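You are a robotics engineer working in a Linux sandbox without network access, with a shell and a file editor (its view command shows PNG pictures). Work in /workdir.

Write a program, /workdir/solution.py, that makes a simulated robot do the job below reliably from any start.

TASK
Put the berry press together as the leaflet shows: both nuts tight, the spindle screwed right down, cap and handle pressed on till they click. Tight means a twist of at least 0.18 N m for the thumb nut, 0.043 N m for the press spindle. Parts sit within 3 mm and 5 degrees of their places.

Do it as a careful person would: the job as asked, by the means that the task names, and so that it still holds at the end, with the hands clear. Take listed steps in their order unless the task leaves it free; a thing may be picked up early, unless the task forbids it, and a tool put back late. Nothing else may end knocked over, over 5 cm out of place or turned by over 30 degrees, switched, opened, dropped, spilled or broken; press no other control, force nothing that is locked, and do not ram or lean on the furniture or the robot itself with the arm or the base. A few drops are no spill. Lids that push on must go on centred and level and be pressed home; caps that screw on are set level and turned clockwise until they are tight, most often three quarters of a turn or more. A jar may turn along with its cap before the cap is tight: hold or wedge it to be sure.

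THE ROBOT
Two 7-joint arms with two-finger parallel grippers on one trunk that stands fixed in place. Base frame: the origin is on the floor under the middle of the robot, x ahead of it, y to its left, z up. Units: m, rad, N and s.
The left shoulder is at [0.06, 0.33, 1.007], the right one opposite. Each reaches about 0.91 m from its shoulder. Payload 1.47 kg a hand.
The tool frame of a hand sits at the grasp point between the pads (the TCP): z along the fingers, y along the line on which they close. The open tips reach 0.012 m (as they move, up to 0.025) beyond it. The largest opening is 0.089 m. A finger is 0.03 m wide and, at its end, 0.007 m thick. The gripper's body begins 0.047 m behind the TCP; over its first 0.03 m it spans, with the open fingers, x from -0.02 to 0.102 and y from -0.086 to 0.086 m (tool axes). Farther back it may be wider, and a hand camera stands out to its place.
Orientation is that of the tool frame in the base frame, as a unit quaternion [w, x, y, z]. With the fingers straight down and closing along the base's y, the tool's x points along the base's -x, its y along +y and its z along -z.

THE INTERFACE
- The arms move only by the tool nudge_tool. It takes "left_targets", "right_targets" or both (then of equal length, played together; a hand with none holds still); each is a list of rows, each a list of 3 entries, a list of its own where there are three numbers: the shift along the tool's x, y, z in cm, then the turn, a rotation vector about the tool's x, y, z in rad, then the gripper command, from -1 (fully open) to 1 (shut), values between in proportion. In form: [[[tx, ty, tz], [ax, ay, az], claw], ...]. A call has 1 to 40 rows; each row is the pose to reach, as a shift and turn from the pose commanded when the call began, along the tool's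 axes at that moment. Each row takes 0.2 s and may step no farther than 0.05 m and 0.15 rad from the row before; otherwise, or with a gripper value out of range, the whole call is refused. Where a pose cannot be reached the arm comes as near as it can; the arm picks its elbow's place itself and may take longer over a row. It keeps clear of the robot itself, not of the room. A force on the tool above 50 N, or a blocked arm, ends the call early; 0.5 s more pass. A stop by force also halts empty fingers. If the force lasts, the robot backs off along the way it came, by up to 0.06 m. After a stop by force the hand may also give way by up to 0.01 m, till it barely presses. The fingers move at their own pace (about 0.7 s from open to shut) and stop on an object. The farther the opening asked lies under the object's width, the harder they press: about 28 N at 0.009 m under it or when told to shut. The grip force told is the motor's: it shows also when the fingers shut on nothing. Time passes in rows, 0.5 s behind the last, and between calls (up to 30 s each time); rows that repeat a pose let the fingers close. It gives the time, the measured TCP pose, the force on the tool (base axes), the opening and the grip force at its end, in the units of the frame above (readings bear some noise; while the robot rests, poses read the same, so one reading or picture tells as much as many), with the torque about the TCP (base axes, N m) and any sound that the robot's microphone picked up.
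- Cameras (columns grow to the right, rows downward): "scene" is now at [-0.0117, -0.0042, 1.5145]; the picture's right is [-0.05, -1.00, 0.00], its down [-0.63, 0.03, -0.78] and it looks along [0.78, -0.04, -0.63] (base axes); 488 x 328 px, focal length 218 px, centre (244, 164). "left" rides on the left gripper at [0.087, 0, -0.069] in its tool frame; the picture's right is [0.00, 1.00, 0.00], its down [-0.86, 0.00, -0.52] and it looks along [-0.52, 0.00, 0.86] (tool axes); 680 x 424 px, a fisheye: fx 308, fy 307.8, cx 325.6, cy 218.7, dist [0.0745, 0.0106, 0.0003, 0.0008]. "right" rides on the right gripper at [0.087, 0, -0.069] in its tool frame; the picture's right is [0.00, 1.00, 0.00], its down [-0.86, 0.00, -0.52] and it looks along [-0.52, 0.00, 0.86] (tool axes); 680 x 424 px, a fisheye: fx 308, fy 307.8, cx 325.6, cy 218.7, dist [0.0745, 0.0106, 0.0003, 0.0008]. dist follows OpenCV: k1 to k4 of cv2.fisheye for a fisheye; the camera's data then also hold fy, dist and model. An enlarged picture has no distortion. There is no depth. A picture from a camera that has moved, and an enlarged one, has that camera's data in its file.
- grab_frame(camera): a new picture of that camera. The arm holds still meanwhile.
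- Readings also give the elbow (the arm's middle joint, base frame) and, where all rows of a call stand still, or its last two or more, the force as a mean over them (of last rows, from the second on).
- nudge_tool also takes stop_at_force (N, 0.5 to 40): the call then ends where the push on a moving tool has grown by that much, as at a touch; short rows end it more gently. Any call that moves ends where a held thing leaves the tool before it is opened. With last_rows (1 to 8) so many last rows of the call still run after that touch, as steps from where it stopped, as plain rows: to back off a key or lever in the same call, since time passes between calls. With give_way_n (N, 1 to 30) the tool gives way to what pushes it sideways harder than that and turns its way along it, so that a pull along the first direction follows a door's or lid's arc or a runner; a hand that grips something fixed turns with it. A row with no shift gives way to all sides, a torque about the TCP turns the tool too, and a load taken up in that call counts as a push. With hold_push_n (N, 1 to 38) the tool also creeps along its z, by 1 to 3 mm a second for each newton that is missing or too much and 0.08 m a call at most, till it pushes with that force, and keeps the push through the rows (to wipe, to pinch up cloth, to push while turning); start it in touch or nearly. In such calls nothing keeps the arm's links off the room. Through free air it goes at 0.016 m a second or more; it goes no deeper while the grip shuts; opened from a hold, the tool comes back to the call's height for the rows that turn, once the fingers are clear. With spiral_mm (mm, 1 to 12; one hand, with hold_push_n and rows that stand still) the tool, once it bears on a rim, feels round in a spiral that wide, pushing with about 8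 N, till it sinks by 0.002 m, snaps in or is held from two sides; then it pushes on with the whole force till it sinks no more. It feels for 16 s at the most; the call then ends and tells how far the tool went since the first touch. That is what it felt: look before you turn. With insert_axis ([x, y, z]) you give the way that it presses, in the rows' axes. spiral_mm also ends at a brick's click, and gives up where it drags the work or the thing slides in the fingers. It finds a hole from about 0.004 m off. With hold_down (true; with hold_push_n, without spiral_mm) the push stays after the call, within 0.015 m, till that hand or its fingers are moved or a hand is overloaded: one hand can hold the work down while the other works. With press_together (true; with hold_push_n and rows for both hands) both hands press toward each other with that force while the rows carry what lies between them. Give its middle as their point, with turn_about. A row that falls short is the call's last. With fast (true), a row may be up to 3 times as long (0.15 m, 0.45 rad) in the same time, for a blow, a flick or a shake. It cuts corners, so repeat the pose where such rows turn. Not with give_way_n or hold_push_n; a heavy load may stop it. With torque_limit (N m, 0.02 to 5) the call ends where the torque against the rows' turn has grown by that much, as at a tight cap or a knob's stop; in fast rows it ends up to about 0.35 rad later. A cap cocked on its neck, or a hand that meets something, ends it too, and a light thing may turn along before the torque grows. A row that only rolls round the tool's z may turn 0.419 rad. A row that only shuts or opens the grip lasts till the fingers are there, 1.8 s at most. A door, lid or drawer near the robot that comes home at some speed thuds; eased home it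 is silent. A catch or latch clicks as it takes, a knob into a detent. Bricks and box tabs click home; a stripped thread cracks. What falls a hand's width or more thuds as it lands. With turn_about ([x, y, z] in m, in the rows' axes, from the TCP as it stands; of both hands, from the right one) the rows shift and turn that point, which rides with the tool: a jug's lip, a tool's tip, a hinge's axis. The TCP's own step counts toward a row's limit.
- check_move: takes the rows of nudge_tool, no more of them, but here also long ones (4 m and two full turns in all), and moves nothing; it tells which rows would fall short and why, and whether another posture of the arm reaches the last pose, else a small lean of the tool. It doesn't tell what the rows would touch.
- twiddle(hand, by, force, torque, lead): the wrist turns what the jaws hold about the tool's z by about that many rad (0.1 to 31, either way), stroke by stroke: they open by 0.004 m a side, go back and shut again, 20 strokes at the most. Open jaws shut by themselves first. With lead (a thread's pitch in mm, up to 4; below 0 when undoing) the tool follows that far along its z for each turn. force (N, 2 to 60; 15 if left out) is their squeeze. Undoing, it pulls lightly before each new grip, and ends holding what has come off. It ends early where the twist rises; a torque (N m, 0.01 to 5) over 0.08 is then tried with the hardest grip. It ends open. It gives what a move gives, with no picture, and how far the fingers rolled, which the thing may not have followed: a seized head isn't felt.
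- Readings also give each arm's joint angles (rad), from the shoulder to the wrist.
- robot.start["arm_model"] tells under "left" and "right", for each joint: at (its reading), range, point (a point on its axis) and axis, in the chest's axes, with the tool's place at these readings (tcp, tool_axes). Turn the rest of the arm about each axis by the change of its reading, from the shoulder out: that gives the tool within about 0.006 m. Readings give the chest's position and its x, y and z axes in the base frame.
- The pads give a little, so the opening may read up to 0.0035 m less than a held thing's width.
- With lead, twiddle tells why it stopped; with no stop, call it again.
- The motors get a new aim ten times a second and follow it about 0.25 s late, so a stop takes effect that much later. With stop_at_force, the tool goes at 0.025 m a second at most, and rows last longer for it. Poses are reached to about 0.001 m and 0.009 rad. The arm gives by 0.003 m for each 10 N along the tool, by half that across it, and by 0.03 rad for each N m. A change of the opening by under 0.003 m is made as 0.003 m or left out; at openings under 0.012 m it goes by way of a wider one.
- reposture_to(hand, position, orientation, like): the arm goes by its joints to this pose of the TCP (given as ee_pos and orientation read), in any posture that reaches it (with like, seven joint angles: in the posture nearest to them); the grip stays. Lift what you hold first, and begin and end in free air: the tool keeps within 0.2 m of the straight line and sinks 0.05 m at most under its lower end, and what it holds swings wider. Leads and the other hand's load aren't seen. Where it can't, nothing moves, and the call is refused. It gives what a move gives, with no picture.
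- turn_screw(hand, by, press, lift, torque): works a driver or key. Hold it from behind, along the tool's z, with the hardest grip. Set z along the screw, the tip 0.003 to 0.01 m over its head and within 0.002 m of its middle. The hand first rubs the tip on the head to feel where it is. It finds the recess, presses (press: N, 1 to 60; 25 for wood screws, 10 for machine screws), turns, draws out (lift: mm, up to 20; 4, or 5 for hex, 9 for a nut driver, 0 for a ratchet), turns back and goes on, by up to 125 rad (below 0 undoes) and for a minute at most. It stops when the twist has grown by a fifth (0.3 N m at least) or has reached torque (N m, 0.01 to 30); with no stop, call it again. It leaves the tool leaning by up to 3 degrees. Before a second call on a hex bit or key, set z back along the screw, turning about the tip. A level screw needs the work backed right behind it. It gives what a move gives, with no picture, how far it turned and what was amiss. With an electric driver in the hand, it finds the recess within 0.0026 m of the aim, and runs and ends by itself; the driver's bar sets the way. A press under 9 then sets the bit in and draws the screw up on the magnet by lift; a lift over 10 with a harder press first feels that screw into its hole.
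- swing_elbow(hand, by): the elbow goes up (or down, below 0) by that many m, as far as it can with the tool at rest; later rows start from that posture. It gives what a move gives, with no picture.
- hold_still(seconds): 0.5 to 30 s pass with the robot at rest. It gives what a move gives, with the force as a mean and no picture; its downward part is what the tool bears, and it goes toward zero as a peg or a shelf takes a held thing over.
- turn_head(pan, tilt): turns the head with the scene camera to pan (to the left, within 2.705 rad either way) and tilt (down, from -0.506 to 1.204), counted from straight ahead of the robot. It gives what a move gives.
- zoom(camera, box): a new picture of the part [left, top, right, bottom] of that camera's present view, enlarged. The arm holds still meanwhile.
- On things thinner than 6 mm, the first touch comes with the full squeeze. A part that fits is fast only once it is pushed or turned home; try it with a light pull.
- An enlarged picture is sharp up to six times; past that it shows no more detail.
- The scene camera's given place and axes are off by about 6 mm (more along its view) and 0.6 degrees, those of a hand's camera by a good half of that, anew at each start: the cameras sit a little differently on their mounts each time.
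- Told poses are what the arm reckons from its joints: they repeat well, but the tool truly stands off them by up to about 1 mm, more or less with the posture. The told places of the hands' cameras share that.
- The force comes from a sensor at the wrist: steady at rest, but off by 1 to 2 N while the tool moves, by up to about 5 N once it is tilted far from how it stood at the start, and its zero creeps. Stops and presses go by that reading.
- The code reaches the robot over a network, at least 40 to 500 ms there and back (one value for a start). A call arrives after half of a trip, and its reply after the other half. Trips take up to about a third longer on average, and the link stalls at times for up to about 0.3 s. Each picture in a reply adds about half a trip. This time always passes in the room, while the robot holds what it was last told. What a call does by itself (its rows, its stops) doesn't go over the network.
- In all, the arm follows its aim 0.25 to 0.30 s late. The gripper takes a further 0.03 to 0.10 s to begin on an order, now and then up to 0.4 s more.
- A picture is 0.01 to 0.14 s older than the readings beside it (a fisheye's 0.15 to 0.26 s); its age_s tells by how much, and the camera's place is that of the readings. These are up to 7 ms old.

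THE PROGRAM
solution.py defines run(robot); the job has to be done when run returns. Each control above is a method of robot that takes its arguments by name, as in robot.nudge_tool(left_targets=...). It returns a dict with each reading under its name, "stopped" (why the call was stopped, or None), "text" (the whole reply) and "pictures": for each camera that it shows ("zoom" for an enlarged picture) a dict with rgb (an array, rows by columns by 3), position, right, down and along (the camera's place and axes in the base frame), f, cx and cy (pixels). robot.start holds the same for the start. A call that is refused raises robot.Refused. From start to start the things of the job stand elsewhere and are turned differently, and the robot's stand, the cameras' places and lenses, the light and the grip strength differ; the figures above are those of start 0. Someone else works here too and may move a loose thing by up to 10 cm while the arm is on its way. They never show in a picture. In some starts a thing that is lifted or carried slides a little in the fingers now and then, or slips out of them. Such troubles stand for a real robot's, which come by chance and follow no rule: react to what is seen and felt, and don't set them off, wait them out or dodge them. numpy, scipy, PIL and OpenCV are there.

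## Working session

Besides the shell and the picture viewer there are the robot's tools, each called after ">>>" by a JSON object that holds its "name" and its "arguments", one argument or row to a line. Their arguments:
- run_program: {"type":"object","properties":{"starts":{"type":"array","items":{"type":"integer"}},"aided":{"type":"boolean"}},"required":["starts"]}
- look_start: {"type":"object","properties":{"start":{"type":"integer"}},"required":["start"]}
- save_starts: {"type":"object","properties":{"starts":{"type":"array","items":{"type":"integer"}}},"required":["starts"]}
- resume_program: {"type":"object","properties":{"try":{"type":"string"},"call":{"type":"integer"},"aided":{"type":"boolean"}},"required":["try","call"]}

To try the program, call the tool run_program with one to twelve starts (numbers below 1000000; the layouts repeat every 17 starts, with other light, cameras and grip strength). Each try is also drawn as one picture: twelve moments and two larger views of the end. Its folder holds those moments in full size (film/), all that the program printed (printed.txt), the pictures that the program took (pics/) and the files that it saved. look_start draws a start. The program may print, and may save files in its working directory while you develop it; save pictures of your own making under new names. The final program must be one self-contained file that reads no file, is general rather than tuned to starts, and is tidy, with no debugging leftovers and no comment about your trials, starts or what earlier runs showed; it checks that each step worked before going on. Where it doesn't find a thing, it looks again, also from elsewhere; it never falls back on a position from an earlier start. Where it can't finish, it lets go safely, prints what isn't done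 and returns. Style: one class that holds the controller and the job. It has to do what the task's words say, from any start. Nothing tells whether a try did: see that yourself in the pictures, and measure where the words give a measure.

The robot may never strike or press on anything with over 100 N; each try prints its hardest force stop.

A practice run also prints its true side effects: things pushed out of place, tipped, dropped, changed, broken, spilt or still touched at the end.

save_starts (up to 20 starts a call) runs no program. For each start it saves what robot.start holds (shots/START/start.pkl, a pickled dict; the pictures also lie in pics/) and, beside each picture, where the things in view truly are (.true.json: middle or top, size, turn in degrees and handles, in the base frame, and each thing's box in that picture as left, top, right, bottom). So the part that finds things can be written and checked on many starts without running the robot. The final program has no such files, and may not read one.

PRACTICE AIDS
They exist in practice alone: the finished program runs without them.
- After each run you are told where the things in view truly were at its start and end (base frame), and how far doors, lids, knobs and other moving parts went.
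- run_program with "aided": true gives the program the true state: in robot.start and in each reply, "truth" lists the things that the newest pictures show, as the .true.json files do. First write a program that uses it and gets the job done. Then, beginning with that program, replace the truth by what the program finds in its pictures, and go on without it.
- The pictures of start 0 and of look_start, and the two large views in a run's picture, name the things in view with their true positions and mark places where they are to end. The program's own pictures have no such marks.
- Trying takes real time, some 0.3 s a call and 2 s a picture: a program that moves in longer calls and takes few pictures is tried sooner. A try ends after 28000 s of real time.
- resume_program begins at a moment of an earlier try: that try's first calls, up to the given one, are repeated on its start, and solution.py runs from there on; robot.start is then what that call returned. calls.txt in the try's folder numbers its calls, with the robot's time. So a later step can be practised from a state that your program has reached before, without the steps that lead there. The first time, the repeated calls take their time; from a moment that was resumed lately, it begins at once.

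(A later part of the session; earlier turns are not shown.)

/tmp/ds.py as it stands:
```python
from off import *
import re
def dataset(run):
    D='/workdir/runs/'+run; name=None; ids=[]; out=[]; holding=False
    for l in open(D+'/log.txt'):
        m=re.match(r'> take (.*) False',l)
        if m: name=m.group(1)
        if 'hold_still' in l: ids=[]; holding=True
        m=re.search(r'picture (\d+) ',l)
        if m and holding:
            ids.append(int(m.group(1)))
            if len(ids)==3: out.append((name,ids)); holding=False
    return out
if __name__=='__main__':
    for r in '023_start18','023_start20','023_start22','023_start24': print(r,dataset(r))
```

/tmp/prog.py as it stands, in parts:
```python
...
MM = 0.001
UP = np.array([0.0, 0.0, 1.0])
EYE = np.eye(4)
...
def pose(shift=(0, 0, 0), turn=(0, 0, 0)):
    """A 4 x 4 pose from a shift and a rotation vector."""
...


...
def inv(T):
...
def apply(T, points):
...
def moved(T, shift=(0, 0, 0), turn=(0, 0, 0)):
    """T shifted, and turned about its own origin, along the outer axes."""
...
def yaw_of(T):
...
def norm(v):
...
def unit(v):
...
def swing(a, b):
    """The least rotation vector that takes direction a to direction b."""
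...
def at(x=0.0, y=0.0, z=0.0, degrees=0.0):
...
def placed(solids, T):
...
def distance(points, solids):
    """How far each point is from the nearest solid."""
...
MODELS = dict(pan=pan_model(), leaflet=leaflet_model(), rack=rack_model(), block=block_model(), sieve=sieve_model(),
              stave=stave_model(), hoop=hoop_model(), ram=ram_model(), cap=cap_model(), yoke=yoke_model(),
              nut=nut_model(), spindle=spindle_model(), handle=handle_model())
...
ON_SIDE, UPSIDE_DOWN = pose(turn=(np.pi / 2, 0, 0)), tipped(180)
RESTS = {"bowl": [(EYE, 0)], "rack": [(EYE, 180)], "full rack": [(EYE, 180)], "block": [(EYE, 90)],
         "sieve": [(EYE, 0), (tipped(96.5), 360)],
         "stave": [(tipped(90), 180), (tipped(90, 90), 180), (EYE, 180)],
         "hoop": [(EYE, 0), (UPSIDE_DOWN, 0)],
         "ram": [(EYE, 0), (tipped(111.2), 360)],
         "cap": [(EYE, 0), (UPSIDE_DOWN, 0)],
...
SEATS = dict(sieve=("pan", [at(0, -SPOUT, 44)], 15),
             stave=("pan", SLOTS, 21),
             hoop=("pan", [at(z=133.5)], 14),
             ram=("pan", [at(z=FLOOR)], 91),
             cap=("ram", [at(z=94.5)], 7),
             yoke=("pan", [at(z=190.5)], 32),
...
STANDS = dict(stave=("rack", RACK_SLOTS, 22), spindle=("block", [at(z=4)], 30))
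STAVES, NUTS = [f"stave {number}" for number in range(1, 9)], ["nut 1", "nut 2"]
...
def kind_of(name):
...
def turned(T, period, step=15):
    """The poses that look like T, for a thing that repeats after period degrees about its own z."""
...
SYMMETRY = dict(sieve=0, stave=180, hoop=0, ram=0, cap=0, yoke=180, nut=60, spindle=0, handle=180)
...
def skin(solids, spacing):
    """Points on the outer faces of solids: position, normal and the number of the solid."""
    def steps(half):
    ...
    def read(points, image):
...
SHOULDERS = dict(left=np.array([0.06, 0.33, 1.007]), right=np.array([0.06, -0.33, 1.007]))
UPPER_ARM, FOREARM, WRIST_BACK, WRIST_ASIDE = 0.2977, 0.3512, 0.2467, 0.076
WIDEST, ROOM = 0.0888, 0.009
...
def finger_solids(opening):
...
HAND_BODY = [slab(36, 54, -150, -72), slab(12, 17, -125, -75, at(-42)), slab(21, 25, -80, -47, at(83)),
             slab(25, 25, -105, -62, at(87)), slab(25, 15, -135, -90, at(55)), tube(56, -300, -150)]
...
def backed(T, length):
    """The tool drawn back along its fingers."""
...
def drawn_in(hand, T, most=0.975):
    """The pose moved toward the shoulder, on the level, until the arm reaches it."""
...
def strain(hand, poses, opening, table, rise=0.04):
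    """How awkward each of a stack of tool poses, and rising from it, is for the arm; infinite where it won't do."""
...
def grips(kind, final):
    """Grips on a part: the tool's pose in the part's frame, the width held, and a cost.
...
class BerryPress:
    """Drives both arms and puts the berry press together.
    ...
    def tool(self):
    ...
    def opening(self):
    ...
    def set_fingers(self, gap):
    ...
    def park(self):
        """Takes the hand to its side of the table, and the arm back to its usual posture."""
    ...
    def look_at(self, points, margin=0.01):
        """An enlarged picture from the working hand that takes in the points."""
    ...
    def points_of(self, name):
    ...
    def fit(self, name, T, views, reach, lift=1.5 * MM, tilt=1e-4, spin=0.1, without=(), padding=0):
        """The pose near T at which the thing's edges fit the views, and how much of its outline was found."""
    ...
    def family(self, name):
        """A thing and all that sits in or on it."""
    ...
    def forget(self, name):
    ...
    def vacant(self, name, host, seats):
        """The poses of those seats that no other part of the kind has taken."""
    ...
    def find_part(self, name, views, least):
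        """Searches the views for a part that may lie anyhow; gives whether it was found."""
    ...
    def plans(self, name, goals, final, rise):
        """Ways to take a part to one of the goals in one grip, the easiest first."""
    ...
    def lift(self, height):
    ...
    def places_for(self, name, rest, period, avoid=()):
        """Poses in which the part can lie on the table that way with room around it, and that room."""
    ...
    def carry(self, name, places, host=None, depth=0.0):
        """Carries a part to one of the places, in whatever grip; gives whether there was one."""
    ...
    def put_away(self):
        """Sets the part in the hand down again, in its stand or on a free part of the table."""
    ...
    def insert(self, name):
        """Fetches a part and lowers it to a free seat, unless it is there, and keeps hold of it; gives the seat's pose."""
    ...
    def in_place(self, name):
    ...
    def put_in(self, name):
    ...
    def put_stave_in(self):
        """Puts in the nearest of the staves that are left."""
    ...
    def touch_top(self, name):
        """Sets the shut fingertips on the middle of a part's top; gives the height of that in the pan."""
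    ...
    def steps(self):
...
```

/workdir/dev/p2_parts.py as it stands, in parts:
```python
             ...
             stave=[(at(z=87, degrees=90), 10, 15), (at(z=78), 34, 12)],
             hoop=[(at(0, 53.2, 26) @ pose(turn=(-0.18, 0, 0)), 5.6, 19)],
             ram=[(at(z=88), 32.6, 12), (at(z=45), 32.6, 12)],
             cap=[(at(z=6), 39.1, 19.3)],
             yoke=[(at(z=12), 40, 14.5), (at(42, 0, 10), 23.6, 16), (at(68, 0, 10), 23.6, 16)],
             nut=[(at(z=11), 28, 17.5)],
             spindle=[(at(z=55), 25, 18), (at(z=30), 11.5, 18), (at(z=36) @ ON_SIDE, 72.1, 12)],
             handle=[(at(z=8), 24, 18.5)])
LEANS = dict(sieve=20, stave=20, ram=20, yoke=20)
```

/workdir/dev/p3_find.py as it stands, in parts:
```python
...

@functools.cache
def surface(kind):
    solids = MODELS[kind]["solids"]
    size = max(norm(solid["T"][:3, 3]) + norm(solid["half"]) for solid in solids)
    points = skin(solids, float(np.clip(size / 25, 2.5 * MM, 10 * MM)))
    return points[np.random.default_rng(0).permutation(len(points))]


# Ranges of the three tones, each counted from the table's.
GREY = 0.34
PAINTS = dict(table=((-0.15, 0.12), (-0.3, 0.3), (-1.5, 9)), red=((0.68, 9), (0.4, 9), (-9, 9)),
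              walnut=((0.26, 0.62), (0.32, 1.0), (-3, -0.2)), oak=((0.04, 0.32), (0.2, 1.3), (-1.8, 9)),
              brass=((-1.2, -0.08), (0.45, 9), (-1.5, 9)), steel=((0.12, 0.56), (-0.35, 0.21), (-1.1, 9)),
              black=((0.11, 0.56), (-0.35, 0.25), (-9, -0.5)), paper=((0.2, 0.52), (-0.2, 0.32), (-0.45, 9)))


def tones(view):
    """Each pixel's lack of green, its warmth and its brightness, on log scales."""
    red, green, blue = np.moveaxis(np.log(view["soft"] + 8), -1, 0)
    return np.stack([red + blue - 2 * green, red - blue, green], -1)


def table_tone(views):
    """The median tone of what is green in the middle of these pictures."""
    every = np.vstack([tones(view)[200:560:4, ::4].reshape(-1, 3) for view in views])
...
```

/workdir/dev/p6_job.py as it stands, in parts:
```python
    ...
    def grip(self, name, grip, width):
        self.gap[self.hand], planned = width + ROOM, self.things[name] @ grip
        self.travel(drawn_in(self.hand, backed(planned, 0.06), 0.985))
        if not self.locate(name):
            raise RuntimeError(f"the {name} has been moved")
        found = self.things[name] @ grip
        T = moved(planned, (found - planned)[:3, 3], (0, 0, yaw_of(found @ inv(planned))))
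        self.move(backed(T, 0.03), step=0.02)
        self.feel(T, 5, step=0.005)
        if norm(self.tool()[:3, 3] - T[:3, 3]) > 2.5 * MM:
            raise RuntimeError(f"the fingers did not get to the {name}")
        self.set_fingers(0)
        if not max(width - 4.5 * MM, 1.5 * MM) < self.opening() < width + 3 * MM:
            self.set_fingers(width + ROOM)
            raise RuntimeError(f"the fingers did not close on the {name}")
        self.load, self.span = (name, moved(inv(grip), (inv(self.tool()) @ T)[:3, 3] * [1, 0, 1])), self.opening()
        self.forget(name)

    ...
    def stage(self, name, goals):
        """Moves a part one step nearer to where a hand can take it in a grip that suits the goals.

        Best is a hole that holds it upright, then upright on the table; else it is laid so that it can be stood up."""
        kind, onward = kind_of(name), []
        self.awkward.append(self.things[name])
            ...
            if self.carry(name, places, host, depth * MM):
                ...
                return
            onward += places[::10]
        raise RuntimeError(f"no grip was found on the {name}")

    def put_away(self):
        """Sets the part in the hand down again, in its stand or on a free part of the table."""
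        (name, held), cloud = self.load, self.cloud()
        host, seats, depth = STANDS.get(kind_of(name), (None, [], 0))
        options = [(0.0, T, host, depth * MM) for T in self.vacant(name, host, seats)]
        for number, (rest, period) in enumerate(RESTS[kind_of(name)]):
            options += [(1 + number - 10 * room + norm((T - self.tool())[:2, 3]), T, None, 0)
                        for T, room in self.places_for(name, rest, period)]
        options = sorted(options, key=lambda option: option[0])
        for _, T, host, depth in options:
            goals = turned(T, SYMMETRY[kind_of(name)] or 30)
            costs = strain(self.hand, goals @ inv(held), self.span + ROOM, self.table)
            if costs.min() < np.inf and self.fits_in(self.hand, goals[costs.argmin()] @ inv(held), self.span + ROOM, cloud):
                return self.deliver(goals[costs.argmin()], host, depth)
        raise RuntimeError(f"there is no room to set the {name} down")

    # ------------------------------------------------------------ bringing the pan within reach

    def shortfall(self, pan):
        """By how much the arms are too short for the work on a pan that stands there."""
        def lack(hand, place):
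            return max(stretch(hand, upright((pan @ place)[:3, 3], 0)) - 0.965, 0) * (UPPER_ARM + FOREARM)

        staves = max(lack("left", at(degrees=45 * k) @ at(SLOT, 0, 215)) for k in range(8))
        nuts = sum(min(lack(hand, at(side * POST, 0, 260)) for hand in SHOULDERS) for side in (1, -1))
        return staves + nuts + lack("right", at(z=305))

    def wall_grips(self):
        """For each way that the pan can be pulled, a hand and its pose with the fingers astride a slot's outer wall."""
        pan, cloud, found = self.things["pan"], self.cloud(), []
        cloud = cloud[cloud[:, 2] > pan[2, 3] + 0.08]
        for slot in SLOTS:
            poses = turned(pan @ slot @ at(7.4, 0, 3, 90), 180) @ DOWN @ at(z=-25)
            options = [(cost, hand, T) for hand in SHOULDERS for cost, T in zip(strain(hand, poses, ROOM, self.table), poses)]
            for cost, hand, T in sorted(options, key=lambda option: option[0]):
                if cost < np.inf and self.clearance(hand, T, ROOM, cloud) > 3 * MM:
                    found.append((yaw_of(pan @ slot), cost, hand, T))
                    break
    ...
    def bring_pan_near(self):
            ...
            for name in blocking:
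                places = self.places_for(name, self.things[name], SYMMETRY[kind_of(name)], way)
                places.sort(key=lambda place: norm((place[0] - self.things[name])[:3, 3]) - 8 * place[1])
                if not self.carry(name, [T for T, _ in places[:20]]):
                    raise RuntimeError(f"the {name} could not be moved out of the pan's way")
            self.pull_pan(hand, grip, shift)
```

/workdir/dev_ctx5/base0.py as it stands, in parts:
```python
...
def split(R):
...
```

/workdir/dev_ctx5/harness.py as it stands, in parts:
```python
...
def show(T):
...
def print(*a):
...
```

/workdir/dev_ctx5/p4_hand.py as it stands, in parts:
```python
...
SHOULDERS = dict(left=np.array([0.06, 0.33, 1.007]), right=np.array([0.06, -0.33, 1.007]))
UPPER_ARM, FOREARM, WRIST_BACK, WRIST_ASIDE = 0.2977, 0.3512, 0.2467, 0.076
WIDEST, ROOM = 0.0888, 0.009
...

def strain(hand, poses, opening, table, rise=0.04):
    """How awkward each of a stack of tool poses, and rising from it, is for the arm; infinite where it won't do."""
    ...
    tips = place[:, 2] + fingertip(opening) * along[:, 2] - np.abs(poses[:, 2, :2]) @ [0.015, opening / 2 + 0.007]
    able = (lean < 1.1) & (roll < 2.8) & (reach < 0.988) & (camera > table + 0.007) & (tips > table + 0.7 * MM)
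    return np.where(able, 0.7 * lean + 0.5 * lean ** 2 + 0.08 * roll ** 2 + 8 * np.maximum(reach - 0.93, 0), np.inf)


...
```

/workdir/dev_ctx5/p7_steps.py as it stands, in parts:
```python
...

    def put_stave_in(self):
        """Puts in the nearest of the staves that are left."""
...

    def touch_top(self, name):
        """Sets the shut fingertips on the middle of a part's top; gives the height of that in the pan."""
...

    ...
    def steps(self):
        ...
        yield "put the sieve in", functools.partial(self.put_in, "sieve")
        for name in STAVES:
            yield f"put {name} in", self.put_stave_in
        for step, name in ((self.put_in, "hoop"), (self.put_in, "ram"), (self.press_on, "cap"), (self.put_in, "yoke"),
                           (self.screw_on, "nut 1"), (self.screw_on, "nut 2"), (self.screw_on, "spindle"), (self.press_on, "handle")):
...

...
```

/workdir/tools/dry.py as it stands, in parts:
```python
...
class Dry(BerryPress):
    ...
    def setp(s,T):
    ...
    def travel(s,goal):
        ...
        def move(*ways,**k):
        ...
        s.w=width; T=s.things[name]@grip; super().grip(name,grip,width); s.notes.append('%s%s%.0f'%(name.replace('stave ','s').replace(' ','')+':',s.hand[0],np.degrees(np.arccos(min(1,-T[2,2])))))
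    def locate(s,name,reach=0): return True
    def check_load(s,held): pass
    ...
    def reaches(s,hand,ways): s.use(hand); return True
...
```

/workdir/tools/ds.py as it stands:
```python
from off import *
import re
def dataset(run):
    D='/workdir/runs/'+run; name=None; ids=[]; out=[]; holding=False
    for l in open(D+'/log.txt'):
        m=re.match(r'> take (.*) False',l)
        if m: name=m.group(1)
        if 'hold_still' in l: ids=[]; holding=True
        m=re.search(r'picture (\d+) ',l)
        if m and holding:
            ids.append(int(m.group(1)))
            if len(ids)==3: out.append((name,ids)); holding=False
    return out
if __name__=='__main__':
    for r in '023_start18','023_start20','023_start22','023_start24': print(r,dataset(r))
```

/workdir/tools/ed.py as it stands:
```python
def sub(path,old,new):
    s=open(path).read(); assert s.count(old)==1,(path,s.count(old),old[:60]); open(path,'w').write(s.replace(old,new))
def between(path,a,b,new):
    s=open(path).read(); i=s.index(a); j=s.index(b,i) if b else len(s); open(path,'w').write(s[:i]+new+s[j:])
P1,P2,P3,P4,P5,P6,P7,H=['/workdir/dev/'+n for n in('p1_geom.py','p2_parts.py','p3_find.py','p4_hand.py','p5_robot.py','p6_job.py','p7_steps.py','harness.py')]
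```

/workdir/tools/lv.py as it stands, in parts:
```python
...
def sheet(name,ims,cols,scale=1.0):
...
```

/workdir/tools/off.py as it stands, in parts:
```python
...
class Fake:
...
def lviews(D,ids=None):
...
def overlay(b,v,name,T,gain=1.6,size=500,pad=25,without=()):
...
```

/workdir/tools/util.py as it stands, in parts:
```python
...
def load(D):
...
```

```bash
cd /workdir && cat > tools/drop.py <<'EOF'
# dry run: parts in all their rests at random places
from dry import *
import copy
rng=np.random.default_rng(int(sys.argv[1]))
order=sys.argv[2].split(',')
for n in map(int,sys.argv[3:]):
    b=Dry(n); out=[]
    for words,step in b.steps():
        name=next((k for k in order if k in words),None)
        if name:
            if name=='stave 1': name=min(STAVES,key=lambda name: norm(b.things[name][:3, 3] - SHOULDERS["left"]))
            for k,(rest,period) in enumerate(RESTS[kind_of(name)]):
                if k==0 and kind_of(name) not in('stave','spindle'): continue
                c=copy.deepcopy(b); c.notes=[]; c.forget(name); pl=c.places_for(name,rest,360); T=pl[rng.integers(len(pl))][0]; c.things[name]=T; t=time.time()
                try:
                    c.insert(name); r=''
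                except RuntimeError as e: r='FAIL '+str(e)+' '+show(c.things[name])
                print(n,name,k,show(T),'t%.0f'%(time.time()-t),' '.join(x.split(':')[-1] for x in c.notes),r,flush=True)
        step()
EOF
(timeout 560 tools/py tools/drop.py 1 "sieve,stave 1,hoop,ram,cap,yoke,nut 1,spindle,handle" 0 2 > /tmp/d1.txt 2>&1 &  timeout 560 tools/py tools/drop.py 2 "sieve,stave 1,hoop,ram,cap,yoke,nut 1,spindle,handle" 1 3 > /tmp/d2.txt 2>&1; wait); cat /tmp/d1.txt /tmp/d2.txt | cut -c1-200
```

```text
0 sieve 1 [600.0 175.0 748.3 yaw 150.0 tilt 96.5] t2 r56 r0 
0 stave 3 0 [750.0 -450.0 740.9 yaw 150.0 tilt 90.0] t3 r40 r0 
0 stave 3 1 [475.0 -175.0 752.9 yaw -0.0 tilt 90.0] t1 l30 l0 
0 stave 3 2 [575.0 -475.0 735.9 yaw -30.0 tilt 0.0] t0 r0 
0 hoop 1 [575.0 300.0 764.9 yaw 0.0 tilt 180.0] t3  FAIL no grip was found on the hoop [575.0 300.0 764.9 yaw 0.0 tilt 180.0]
0 ram 1 [650.0 -325.0 787.0 yaw 30.0 tilt 111.2] t8 r1 l61 l0 
0 cap 1 [750.0 -500.0 747.7 yaw 0.0 tilt 180.0] t2  FAIL no grip was found on the cap [750.0 -500.0 747.7 yaw 0.0 tilt 180.0]
0 yoke 1 [600.0 225.0 760.3 yaw 0.0 tilt 180.0] t7  FAIL no grip was found on the yoke [600.0 225.0 760.3 yaw 0.0 tilt 180.0]
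0 yoke 2 [475.0 400.0 755.9 yaw 90.0 tilt 90.0] t2  FAIL no grip was found on the yoke [475.0 400.0 755.9 yaw 90.0 tilt 90.0]
0 nut 1 1 [700.0 -475.0 752.1 yaw 0.0 tilt 180.0] t4  FAIL no grip was found on the nut 1 [700.0 -475.0 752.1 yaw 0.0 tilt 180.0]
0 nut 1 2 [575.0 -300.0 749.5 yaw -30.0 tilt 90.0] t3  FAIL no grip was found on the nut 1 [575.0 -300.0 749.5 yaw -30.0 tilt 90.0]
0 nut 1 3 [750.0 525.0 742.2 yaw 150.0 tilt 45.0] t1 l37 l0 
0 spindle 0 [775.0 -300.0 742.2 yaw 60.0 tilt 82.7] t13 r17 r3 r33 r0 
0 handle 1 [775.0 -50.0 753.9 yaw 0.0 tilt 180.0] t4  FAIL no grip was found on the handle [775.0 -50.0 753.9 yaw 0.0 tilt 180.0]
0 handle 2 [450.0 425.0 747.9 yaw 90.0 tilt 90.0] t2  FAIL no grip was found on the handle [450.0 425.0 747.9 yaw 90.0 tilt 90.0]
2 sieve 1 [700.0 -425.0 743.8 yaw 120.0 tilt 96.5] t1 r56 r0 
2 stave 8 0 [575.0 -475.0 736.4 yaw -150.0 tilt 90.0] t1 r30 l0 
2 stave 8 1 [525.0 -550.0 748.4 yaw -90.0 tilt 90.0] t1 r50 l0 
2 stave 8 2 [775.0 175.0 731.4 yaw 0.0 tilt 0.0] t2 l10 r0 
2 hoop 1 [550.0 -500.0 760.4 yaw 0.0 tilt 180.0] t0  FAIL no grip was found on the hoop [550.0 -500.0 760.4 yaw 0.0 tilt 180.0]
2 ram 1 [475.0 400.0 782.5 yaw -60.0 tilt 111.2] t5 l1 l51 l0 
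2 cap 1 [375.0 25.0 743.1 yaw 0.0 tilt 180.0] t1  FAIL no grip was found on the cap [375.0 25.0 743.1 yaw 0.0 tilt 180.0]
2 yoke 1 [700.0 -25.0 755.8 yaw 0.0 tilt 180.0] t3  FAIL no grip was found on the yoke [700.0 -25.0 755.8 yaw 0.0 tilt 180.0]
2 yoke 2 [550.0 -250.0 751.4 yaw 180.0 tilt 90.0] t3  FAIL no grip was found on the yoke [550.0 -250.0 751.4 yaw 180.0 tilt 90.0]
2 nut 1 1 [725.0 -525.0 747.6 yaw 0.0 tilt 180.0] t4  FAIL no grip was found on the nut 1 [725.0 -525.0 747.6 yaw 0.0 tilt 180.0]
2 nut 1 2 [750.0 -350.0 745.0 yaw 120.0 tilt 90.0] t4  FAIL no grip was found on the nut 1 [750.0 -350.0 745.0 yaw 120.0 tilt 90.0]
2 nut 1 3 [500.0 -175.0 737.6 yaw 180.0 tilt 45.0] t1 r37 r0 
2 spindle 0 [575.0 300.0 737.7 yaw -90.0 tilt 82.7] t8 l17 l23 l0 
2 handle 1 [625.0 -400.0 749.4 yaw 0.0 tilt 180.0] t2  FAIL no grip was found on the handle [625.0 -400.0 749.4 yaw 0.0 tilt 180.0]
2 handle 2 [575.0 -450.0 743.4 yaw 90.0 tilt 90.0] t2  FAIL no grip was found on the handle [575.0 -450.0 743.4 yaw 90.0 tilt 90.0]
1 sieve 1 [400.0 100.0 747.6 yaw -60.0 tilt 96.5] t6 r4 l56 l0 
1 stave 4 0 [750.0 -550.0 740.2 yaw 60.0 tilt 90.0] t3 r30 l0 
1 stave 4 1 [500.0 -475.0 752.2 yaw 120.0 tilt 90.0] t1 r30 r0 
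1 stave 4 2 [625.0 -175.0 735.2 yaw 90.0 tilt 0.0] t0 r10 
1 hoop 1 [775.0 -500.0 764.2 yaw 0.0 tilt 180.0] t3  FAIL no grip was found on the hoop [775.0 -500.0 764.2 yaw 0.0 tilt 180.0]
1 ram 1 [750.0 525.0 786.3 yaw -90.0 tilt 111.2] t5 l53 l0 
1 cap 1 [525.0 -500.0 747.0 yaw 0.0 tilt 180.0] t2  FAIL no grip was found on the cap [525.0 -500.0 747.0 yaw 0.0 tilt 180.0]
1 yoke 1 [600.0 375.0 759.6 yaw 0.0 tilt 180.0] t8  FAIL no grip was found on the yoke [600.0 375.0 759.6 yaw 0.0 tilt 180.0]
1 yoke 2 [700.0 -125.0 755.2 yaw 90.0 tilt 90.0] t3  FAIL no grip was found on the yoke [700.0 -125.0 755.2 yaw 90.0 tilt 90.0]
1 nut 1 1 [450.0 -375.0 751.4 yaw 0.0 tilt 180.0] t4  FAIL no grip was found on the nut 1 [450.0 -375.0 751.4 yaw 0.0 tilt 180.0]
1 nut 1 2 [725.0 -225.0 748.8 yaw -60.0 tilt 90.0] t3  FAIL no grip was found on the nut 1 [725.0 -225.0 748.8 yaw -60.0 tilt 90.0]
1 nut 1 3 [700.0 500.0 741.5 yaw -90.0 tilt 45.0] t1 l37 l0 
1 spindle 0 [750.0 25.0 741.5 yaw -30.0 tilt 82.7] t7  FAIL no grip was found on the spindle [750.0 25.0 741.5 yaw -30.0 tilt 82.7]
1 handle 1 [550.0 -525.0 753.2 yaw 0.0 tilt 180.0] t4  FAIL no grip was found on the handle [550.0 -525.0 753.2 yaw 0.0 tilt 180.0]
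1 handle 2 [575.0 -425.0 747.2 yaw -60.0 tilt 90.0] t2  FAIL no grip was found on the handle [575.0 -425.0 747.2 yaw -60.0 tilt 90.0]
3 sieve 1 [675.0 -450.0 754.0 yaw 0.0 tilt 96.5] t4 r4 r56 r0 
3 stave 2 0 [625.0 -500.0 746.6 yaw 180.0 tilt 90.0] t1 r40 l0 
3 stave 2 1 [375.0 -400.0 758.6 yaw 180.0 tilt 90.0] t1 l40 l0 
3 stave 2 2 [525.0 -375.0 741.6 yaw 60.0 tilt 0.0] t0 r0 
3 hoop 1 [725.0 125.0 770.6 yaw 0.0 tilt 180.0] t0  FAIL no grip was found on the hoop [725.0 125.0 770.6 yaw 0.0 tilt 180.0]
3 ram 1 [525.0 -500.0 792.7 yaw 90.0 tilt 111.2] t1 r61 r0 
3 cap 1 [700.0 0.0 753.4 yaw 0.0 tilt 180.0] t1  FAIL no grip was found on the cap [700.0 0.0 753.4 yaw 0.0 tilt 180.0]
3 yoke 1 [450.0 300.0 766.0 yaw 0.0 tilt 180.0] t3  FAIL no grip was found on the yoke [450.0 300.0 766.0 yaw 0.0 tilt 180.0]
3 yoke 2 [450.0 500.0 761.6 yaw 60.0 tilt 90.0] t3  FAIL no grip was found on the yoke [450.0 500.0 761.6 yaw 60.0 tilt 90.0]
3 nut 1 1 [775.0 400.0 757.8 yaw 0.0 tilt 180.0] t4  FAIL no grip was found on the nut 1 [775.0 400.0 757.8 yaw 0.0 tilt 180.0]
3 nut 1 2 [425.0 -500.0 755.2 yaw 180.0 tilt 90.0] t4  FAIL no grip was found on the nut 1 [425.0 -500.0 755.2 yaw 180.0 tilt 90.0]
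3 nut 1 3 [425.0 -400.0 747.9 yaw -90.0 tilt 45.0] t1 r37 r0 
3 spindle 0 [425.0 25.0 747.9 yaw -120.0 tilt 82.7] t1 l33 l0 
3 handle 1 [500.0 -425.0 759.6 yaw 0.0 tilt 180.0] t2  FAIL no grip was found on the handle [500.0 -425.0 759.6 yaw 0.0 tilt 180.0]
3 handle 2 [750.0 -375.0 753.6 yaw 120.0 tilt 90.0] t2  FAIL no grip was found on the handle [750.0 -375.0 753.6 yaw 120.0 tilt 90.0]
```

```bash
cd /workdir && cat > tools/h2.py <<'EOF'
# finds the dropped parts of the data runs and saves the worlds
from ds import *
import off
for run in sys.argv[1:]:
  extra={}; out=[]; ims=[]
  for name,ids in dataset(run):
    V=lviews('/workdir/runs/'+run,ids); b=BerryPress(Fake(0)); b.__dict__.update(V[0]['state']); b.things.update(extra); t=time.time()
    ok=b.find_part(name,V,0.01)
    if ok:
        extra[name]=T=b.things[name]; ims+= [overlay(b,V[1],name,T,size=260,pad=40)]
        st={k:v for k,v in V[0]['state'].items()}; st['things']=dict(b.things); st['hosts']=dict(b.hosts); out.append((name,st))
    print(run,name,ok and show(T),b.hosts.get(name),'t %.0f'%(time.time()-t),flush=True)
  pickle.dump(out,open(f'/workdir/v/drops_{run}.pkl','wb')); sheet(f'/workdir/v/drops_{run}.png',ims,5)
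EOF
(timeout 570 tools/py tools/h2.py 023_start18 023_start20 > /tmp/d1.txt 2>&1 &  timeout 570 tools/py tools/h2.py 023_start22 023_start24 > /tmp/d2.txt 2>&1; wait); cat /tmp/d1.txt /tmp/d2.txt | cut -c1-200
```

```text
023_start18 stave 1 [548.5 347.5 745.0 yaw -61.2 tilt 90.0] None t 12
023_start18 stave 7 [356.3 13.8 745.4 yaw -73.9 tilt 90.0] None t 15
023_start18 stave 5 [593.2 302.5 760.6 yaw 93.9 tilt 99.0] None t 13
023_start18 stave 6 [588.6 2.8 811.0 yaw 15.7 tilt 0.1] None t 14
023_start18 sieve [544.7 -148.4 752.4 yaw 24.5 tilt 93.4] None t 17
023_start18 nut 1 [445.9 -66.5 746.7 yaw -132.6 tilt 45.0] None t 20
023_start18 cap [509.5 3.0 811.0 yaw 50.3 tilt 28.2] None t 15
023_start18 nut 2 [571.8 -4.4 829.4 yaw 128.6 tilt 179.1] None t 16
023_start18 handle [547.5 14.8 812.3 yaw -83.4 tilt 0.2] None t 18
023_start18 spindle False None t 12
023_start18 yoke [729.7 -60.3 741.1 yaw 83.2 tilt 0.0] None t 22
023_start18 ram [613.6 -15.5 820.8 yaw -49.3 tilt 16.2] None t 20
023_start18 hoop [519.9 -177.8 787.3 yaw 104.9 tilt 159.9] None t 20
023_start20 stave 7 [667.8 305.7 861.0 yaw 104.9 tilt 179.8] None t 12
023_start20 stave 5 [535.8 87.0 828.3 yaw 176.5 tilt 89.1] None t 14
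023_start20 stave 6 [577.3 309.5 773.9 yaw 178.1 tilt 91.2] None t 11
023_start20 stave 8 [583.4 74.3 906.9 yaw 139.9 tilt 180.0] None t 13
023_start20 sieve [563.3 86.6 813.2 yaw 153.3 tilt 0.2] None t 17
023_start20 nut 1 [368.7 240.3 756.7 yaw -56.9 tilt 180.0] None t 21
023_start20 cap [675.3 11.4 752.3 yaw 94.3 tilt 180.0] None t 15
023_start20 nut 2 [600.4 -70.1 756.1 yaw -117.1 tilt 89.7] None t 21
023_start20 handle [548.1 86.1 814.6 yaw -75.6 tilt 6.7] None t 18
023_start20 spindle [497.1 470.2 751.1 yaw 63.2 tilt 85.1] None t 15
023_start20 yoke [508.7 64.8 848.8 yaw 143.7 tilt 97.4] None t 23
023_start20 ram [821.8 34.6 791.0 yaw 179.1 tilt 111.2] None t 16
023_start20 hoop [496.2 71.2 852.6 yaw 107.3 tilt 28.2] None t 23
023_start22 stave 6 [721.0 322.6 782.9 yaw -156.7 tilt 92.7] None t 12
023_start22 stave 7 False None t 13
023_start22 stave 5 [688.1 363.6 769.8 yaw -30.6 tilt 103.3] None t 11
023_start22 stave 1 [572.7 -11.7 907.7 yaw -119.0 tilt 179.6] None t 14
023_start22 sieve [693.1 -37.9 752.3 yaw 145.3 tilt 96.5] None t 18
023_start22 nut 1 [589.9 -51.8 831.3 yaw 52.4 tilt 178.2] None t 15
023_start22 cap [544.8 373.6 767.5 yaw 161.1 tilt 146.9] None t 10
023_start22 nut 2 [526.5 -46.7 828.2 yaw 118.3 tilt 131.7] None t 16
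023_start22 handle [587.3 -21.6 833.7 yaw 139.9 tilt 145.4] None t 17
023_start22 spindle [708.8 -34.3 750.6 yaw -64.3 tilt 86.0] None t 17
023_start22 yoke [495.8 -125.0 787.0 yaw -119.4 tilt 24.4] None t 23
023_start22 ram [581.5 -18.4 847.6 yaw 120.2 tilt 40.5] None t 20
023_start22 hoop [774.1 20.4 779.3 yaw -118.4 tilt 171.8] None t 20
023_start24 stave 1 [613.2 374.3 774.6 yaw 178.7 tilt 96.1] None t 11
023_start24 stave 5 [573.7 -62.4 814.4 yaw -178.2 tilt 0.7] None t 14
023_start24 stave 6 [804.4 212.7 744.7 yaw 124.7 tilt 90.0] None t 12
023_start24 stave 7 [666.9 -154.2 747.4 yaw 11.0 tilt 87.2] None t 15
023_start24 sieve [678.2 -108.1 741.9 yaw -137.3 tilt 0.3] None t 18
023_start24 cap [644.6 81.1 743.0 yaw -59.1 tilt 7.1] None t 15
023_start24 nut 2 [548.6 -7.6 835.0 yaw 87.2 tilt 134.1] None t 16
023_start24 handle [467.0 -61.1 807.5 yaw -61.6 tilt 32.1] None t 17
023_start24 spindle [620.2 -158.5 749.5 yaw -146.2 tilt 84.5] None t 17
023_start24 yoke [595.6 -9.5 886.5 yaw 178.0 tilt 0.8] None t 23
023_start24 ram False None t 21
023_start24 hoop [683.8 -93.5 819.0 yaw 79.4 tilt 146.6] None t 24
```

```bash
cd /workdir && tools/py -c "
import pickle
s=pickle.load(open('shots/0/start.pkl','rb'))
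m=s['arm_model']['left']
print(m.keys() if isinstance(m,dict) else type(m))
print(str(m)[:1500])
"; grep -h " check " runs/021_start47/log.txt | cut -d' ' -f5- | sort | uniq -c | sort -rn | head -5; grep -h " check " runs/02*/log.txt | grep short | head -5
```

```text
dict_keys(['at', 'range', 'point', 'axis', 'slides', 'tcp', 'tool_axes'])
{'at': [-1.0081, -0.26896, 0.12008, 2.08549, 0.03281, 1.32296, 2.24257], 'range': [[-3.05433, 3.05433], [-2.02458, 2.05949], [-3.05433, 3.05433], [-0.05236, 3.15905], [-3.05433, 3.05433], [-1.65806, 3.10669], [-3.05433, 3.05433]], 'point': [[0.06, 0.33, 0.0], [0.06, 0.33, 0.0], [0.0185, 0.2641, 0.2825], [0.0506, 0.3033, 0.2963], [0.2707, 0.5768, 0.2875], [0.2707, 0.5768, 0.2875], [0.318, 0.6363, 0.1906]], 'axis': [[0.0, 0.0, -1.0], [-0.8458, 0.5334, 0.0], [0.1417, 0.2248, -0.964], [-0.7781, 0.6273, 0.0319], [-0.6025, -0.7597, 0.2449], [-0.7835, 0.6214, 0.0], [-0.0003, -0.0004, 1.0]], 'slides': [False, False, False, False, False, False, False], 'tcp': [0.318, 0.6364, 0.0408], 'tool_axes': [[-1.0, -0.0012, -0.0003], [-0.0012, 1.0, 0.0004], [0.0003, 0.0004, -1.0]]}
     20 every row is in reach
  #465 check right hand would fall short: row 5 (row 5: joint 1 at its end (1 is at the shoulder); short by 0.009 m and 0.017 rad; another posture of the arm reaches the last pose)
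  #466 check right hand would fall short: row 5 (row 5: joint 1 at its end (1 is at the shoulder); short by 0.009 m and 0.017 rad; another posture of the arm reaches the last pose)
  #562 check right hand would fall short: row 5, 6, 7 (row 5: joint 6, 7 at its end (1 is at the shoulder); short by 0.161 m and 0.227 rad; another posture of the arm reaches the last pose)
  #563 check right hand would fall short: row 5, 6, 7 (row 5: joint 6, 7 at its end (1 is at the shoulder); short by 0.161 m and 0.227 rad; another posture of the arm reaches the last pose)
```

View /workdir/v/drops_023_start20.png

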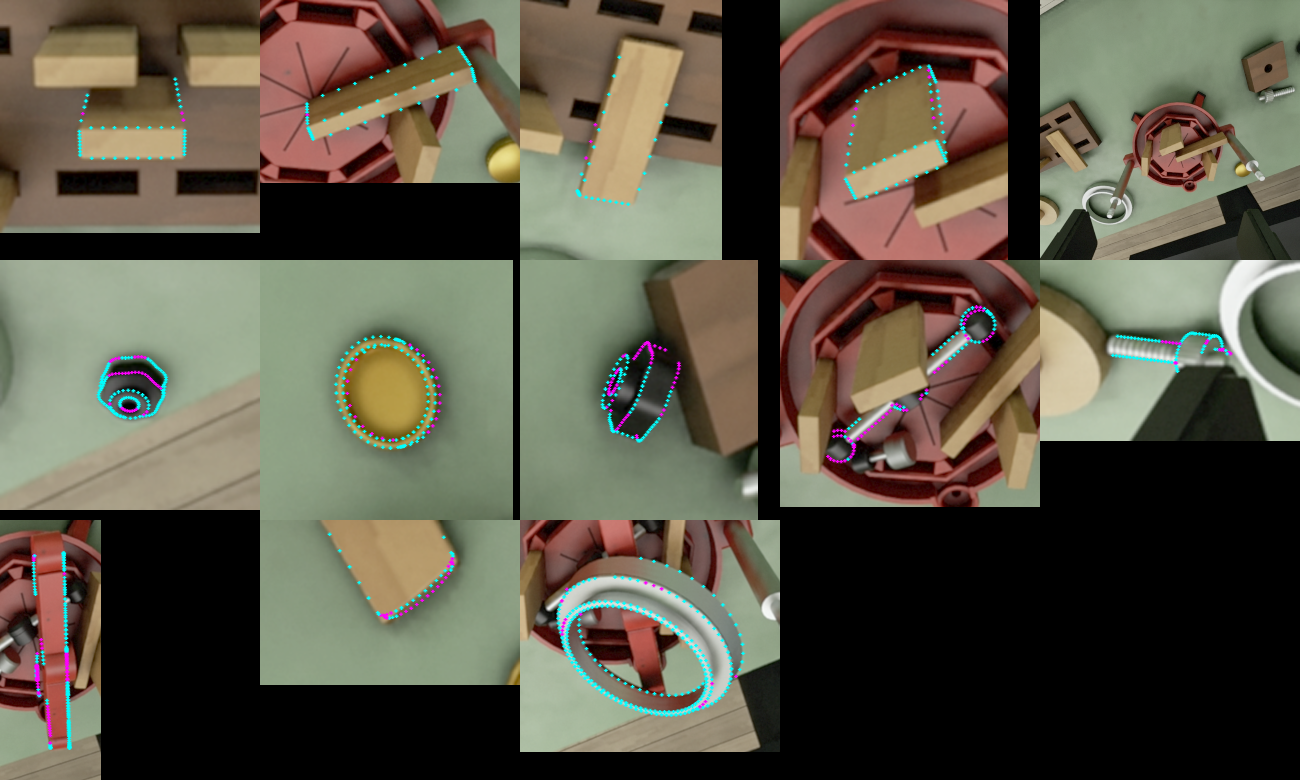

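```bash
cd /workdir && cat > /tmp/p2.py <<'EOF'
from ed import *
sub(P2,'''             hoop=[(at(0, 53.2, 26) @ pose(turn=(-0.18, 0, 0)), 5.6, 19)],''','''             hoop=[(at(0, 53.2, 26) @ pose(turn=(-0.18, 0, 0)), 5.6, 19), (at(0, 65.5, 3) @ UPSIDE_DOWN, 7.5, 19)],''')
sub(P2,'''(at(68, 0, 10), 23.6, 16)],''','''(at(68, 0, 10), 23.6, 16),
                   (at(42, 0, 9.3) @ ON_SIDE, 18.6, 16)],''')
sub(P2,'''nut=[(at(z=11), 28, 17.5)],''','''nut=[(at(z=11), 28, 17.5), (at(z=2.5), 17.6, 22.5)],''')
sub(P2,'''handle=[(at(z=8), 24, 18.5)])''','''handle=[(at(z=8), 24, 18.5), (at(55, 0, 9.5), 17.8, 18), (at(55, 0, 9.5) @ ON_SIDE, 17, 18)])''')
sub(P4,'''UPPER_ARM, FOREARM,''','''OTHER = dict(left="right", right="left")
UPPER_ARM, FOREARM,''')
sub(P4,'def strain(hand, poses, opening, table, rise=0.04):','def strain(hand, poses, opening, table, rise=0.04, most_lean=1.1):')
sub(P4,'able = (lean < 1.1)','able = (lean < most_lean)')
s=open(P4).read()+'''

@functools.cache
def hand_skin(opening):
    return skin(finger_solids(opening) + HAND_BODY[:5], 6 * MM)[:, :3]


def meeting(kind, giver, first, width, table):
    """How the other hand can take over a part from the grip first, to hold it from above.

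    Gives that hand's grip and its width, and the part's pose as they meet; None if the hands would collide."""
    giving, best = placed(finger_solids(width + ROOM) + HAND_BODY, first), (np.inf, None)
    for turn, (grip, span, _) in itertools.product(turned(EYE, SYMMETRY[kind], 30), grips(kind, True)):
        second = turn @ grip
        way = unit(first[:3, 2] - second[:3, 2])
        across = unit(SHOULDERS[OTHER[giver]] - SHOULDERS[giver])
        poses = np.array([pose((0.5, 0, table + 0.4), across * roll) @ pose(turn=swing(way, across))
                          for roll in np.radians(range(0, 360, 15))])
        costs = strain(giver, poses @ first, 0, table, 0, 1.7) + strain(OTHER[giver], poses @ second, 0, table, 0, 1.7)
        if costs.min() < best[0] and all(distance(apply(backed(second, back), hand_skin(span + ROOM)), giving).min() > 3 * MM
                                         for back in (0, 0.02, 0.04)):
            best = costs.min(), (second, span, poses[costs.argmin()])
    return best[1]
'''
open(P4,'w').write(s)
sub(P6,'''        T = moved(planned, (found - planned)[:3, 3], (0, 0, yaw_of(found @ inv(planned))))
        self.move(backed(T, 0.03), step=0.02)
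''','''        self.close_on(name, grip, width, moved(planned, (found - planned)[:3, 3], (0, 0, yaw_of(found @ inv(planned)))))

    def close_on(self, name, grip, width, T):
        self.move(backed(T, 0.03), step=0.02)
''')
sub(P6,'''            onward += places[::10]
        raise RuntimeError(f"no grip was found on the {name}")
''','''            onward += places[::10]
        if not (self.turn_over(name) or self.make_room(name)):
            raise RuntimeError(f"no grip was found on the {name}")

    def turn_over(self, name):
        """Sets a part upright by passing it from hand to hand; gives whether there was a way."""
        kind, tried = kind_of(name), []
        raised = turned(moved(self.things[name], UP * 0.03), SYMMETRY[kind])
        for hand, start, grip, width, _ in self.plans(name, raised, False, 0.02):
            if any(norm(grip - other) < 0.004 for giver, other in tried if giver == hand):
                continue
            tried.append((hand, grip))
            found = meeting(kind, hand, grip, width, self.table)
            over = drawn_in(hand, moved(start @ grip, UP * 0.1))
            if found and self.reaches(hand, [over, start @ grip, over, found[2] @ grip]):
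                self.things[name] = start
                self.grip(name, grip, width)
                self.lift(0.04)
                self.hand_over(*found)
                self.put_away()
                return True
        return False

    def hand_over(self, grip, width, place):
        """Holds the part out at that place, and takes it over with the other hand."""
        name, held = self.load
        self.travel(place @ inv(held))
        self.check_load(held)
        holder, giving = (self.hand, self.load, self.span), placed(finger_solids(self.span) + HAND_BODY, self.tool())
        self.things[name] = self.tool() @ self.load[1]
        self.hand, self.load = OTHER[self.hand], None
        try:
            self.gap[self.hand], before = width + ROOM, backed(self.things[name] @ grip, 0.06)
            self.move(moved(before, SHOULDERS[self.hand] * [0, 0.4, 0]), before)
            view = self.look_at(self.points_of(name), 0.015)
            view["fingers"] += placed(giving, inv(view["T"]))
            for reach in 4 * MM, 1.5 * MM:
                self.things[name] = self.fit(name, self.things[name], [view], reach, reach, 0.03, 0.03)[0]
            self.close_on(name, grip, width, self.things[name] @ grip)
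            holder = self.hand, self.load, self.span
        finally:
            self.forget(name)
            self.hand, self.load = OTHER[holder[0]], None
            self.set_fingers(self.opening() + ROOM)
            self.move(backed(self.tool(), 0.06), moved(backed(self.tool(), 0.06), SHOULDERS[self.hand] * [0, 0.4, 0]), step=0.02)
            self.park()
            self.hand, self.load, self.span = holder

    def make_room(self, name):
        """Moves away the nearest thing that may keep the hands from a part; gives whether there was one."""
        points = self.points_of(name)
        gaps = {other: distance(points, placed(MODELS[kind_of(other)]["solids"], T)).min() for other, T in self.things.items()
                if other != name and kind_of(other) in SEATS and len(self.family(other)) == 1
                and (not self.in_place(other) or other in STAVES and not self.in_place("hoop"))}
        for other in sorted([other for other in gaps if gaps[other] < 0.06], key=gaps.get):
            host, seats, depth = STANDS.get(kind_of(other), (None, [], 0))
            free = [T for T in self.vacant(other, host, seats) if np.linalg.norm(points - T[:3, 3], axis=1).min() > 0.07]
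            if self.carry(other, free, host, depth * MM) or self.move_aside(other, [points]):
                return True
        return False

    def move_aside(self, name, avoid):
        """Carries a part to a free place near by, away from the points to avoid; gives whether there was one."""
        rest, period = max(RESTS[kind_of(name)], key=lambda rest: rest[0][2, :3] @ self.things[name][2, :3])
        places = self.places_for(name, rest, period, avoid)
        places.sort(key=lambda place: norm((place[0] - self.things[name])[:3, 3]) - 8 * place[1])
        return self.carry(name, [T for T, _ in places[:40]])
''')
sub(P6,'''                places = self.places_for(name, self.things[name], SYMMETRY[kind_of(name)], way)
                places.sort(key=lambda place: norm((place[0] - self.things[name])[:3, 3]) - 8 * place[1])
                if not self.carry(name, [T for T, _ in places[:20]]):
''','''                if not self.move_aside(name, way):
''')
between(P7,'    def put_stave_in(self):','    def touch_top(','''    def put_staves_in(self, count):
        """Puts staves in until so many are: stray ones before those in the rack, and of these the nearest."""
        while sum(map(self.in_place, STAVES)) < count:
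            self.put_in(min(STAVES, key=lambda name: (self.in_place(name), name in self.hosts,
                                                      norm(self.things[name][:3, 3] - SHOULDERS["left"]))))

''')
sub(P7,'''        for name in STAVES:
            yield f"put {name} in", self.put_stave_in
''','''        for count, name in enumerate(STAVES, 1):
            yield f"put {name} in", functools.partial(self.put_staves_in, count)
''')
EOF
tools/py /tmp/p2.py && cat >> /tmp/p3.py <<'EOF'
from ed import *
sub('/workdir/tools/dry.py',"    def locate(s,name","""    def hand_over(s,grip,width,place):
        name,held=s.load; s.travel(place@inv(held)); g=s.hand; s.load=None; s.park(); s.hand=OTHER[g]; s.setp(place@grip); s.load=name,inv(grip); s.span=s.w=width; s.gap[s.hand]=0; s.reading[s.hand+'_opening']=width
        s.notes.append('PASS%.0f/%.0f'%tuple(np.degrees(np.arccos(-T[2,2])) for T in (place@inv(held),place@grip)))
    def locate(s,name""")
EOF
tools/py /tmp/p3.py; (timeout 560 tools/py tools/drop.py 1 "hoop,cap,yoke,nut 1,spindle,handle" 0 2 > /tmp/d1.txt 2>&1 &  timeout 560 tools/py tools/drop.py 2 "hoop,cap,yoke,nut 1,spindle,handle" 1 3 > /tmp/d2.txt 2>&1; wait); cat /tmp/d1.txt /tmp/d2.txt | cut -c1-200
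```

```text
0 hoop 1 [725.0 50.0 764.9 yaw 0.0 tilt 180.0] t7 l0 PASS85/85 l10 
0 cap 1 [475.0 -150.0 747.7 yaw 0.0 tilt 180.0] t3 l0 PASS90/90 r0 
Traceback (most recent call last):
  File "/workdir/tools/drop.py", line 16, in <module>
    c.insert(name); r=''
    ~~~~~~~~^^^^^^
  File "/tmp/prog.py", line 1843, in insert
    self.stage(name, free)
    ~~~~~~~~~~^^^^^^^^^^^^
  File "/tmp/prog.py", line 1654, in stage
    if not (self.turn_over(name) or self.make_room(name)):
            ~~~~~~~~~~~~~~^^^^^^
  File "/tmp/prog.py", line 1672, in turn_over
    self.put_away()
    ~~~~~~~~~~~~~^^
  File "/tmp/prog.py", line 1735, in put_away
    raise RuntimeError(f"there is no room to set the {name} down")
RuntimeError: there is no room to set the yoke down

During handling of the above exception, another exception occurred:

Traceback (most recent call last):
  File "/workdir/tools/drop.py", line 17, in <module>
    except RuntimeError as e: r='FAIL '+str(e)+' '+show(c.things[name])
                                                        ~~~~~~~~^^^^^^
KeyError: 'yoke'
1 hoop 1 [450.0 225.0 764.2 yaw 0.0 tilt 180.0] t6 l0 PASS85/85 r10 
1 cap 1 [425.0 -225.0 747.0 yaw 0.0 tilt 180.0] t3 l0 PASS90/90 r0 
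Traceback (most recent call last):
  File "/workdir/tools/drop.py", line 16, in <module>
    c.insert(name); r=''
    ~~~~~~~~^^^^^^
  File "/tmp/prog.py", line 1843, in insert
    self.stage(name, free)
    ~~~~~~~~~~^^^^^^^^^^^^
  File "/tmp/prog.py", line 1654, in stage
    if not (self.turn_over(name) or self.make_room(name)):
            ~~~~~~~~~~~~~~^^^^^^
  File "/tmp/prog.py", line 1672, in turn_over
    self.put_away()
    ~~~~~~~~~~~~~^^
  File "/tmp/prog.py", line 1735, in put_away
    raise RuntimeError(f"there is no room to set the {name} down")
RuntimeError: there is no room to set the yoke down

During handling of the above exception, another exception occurred:

Traceback (most recent call last):
  File "/workdir/tools/drop.py", line 17, in <module>
    except RuntimeError as e: r='FAIL '+str(e)+' '+show(c.things[name])
                                                        ~~~~~~~~^^^^^^
KeyError: 'yoke'
```

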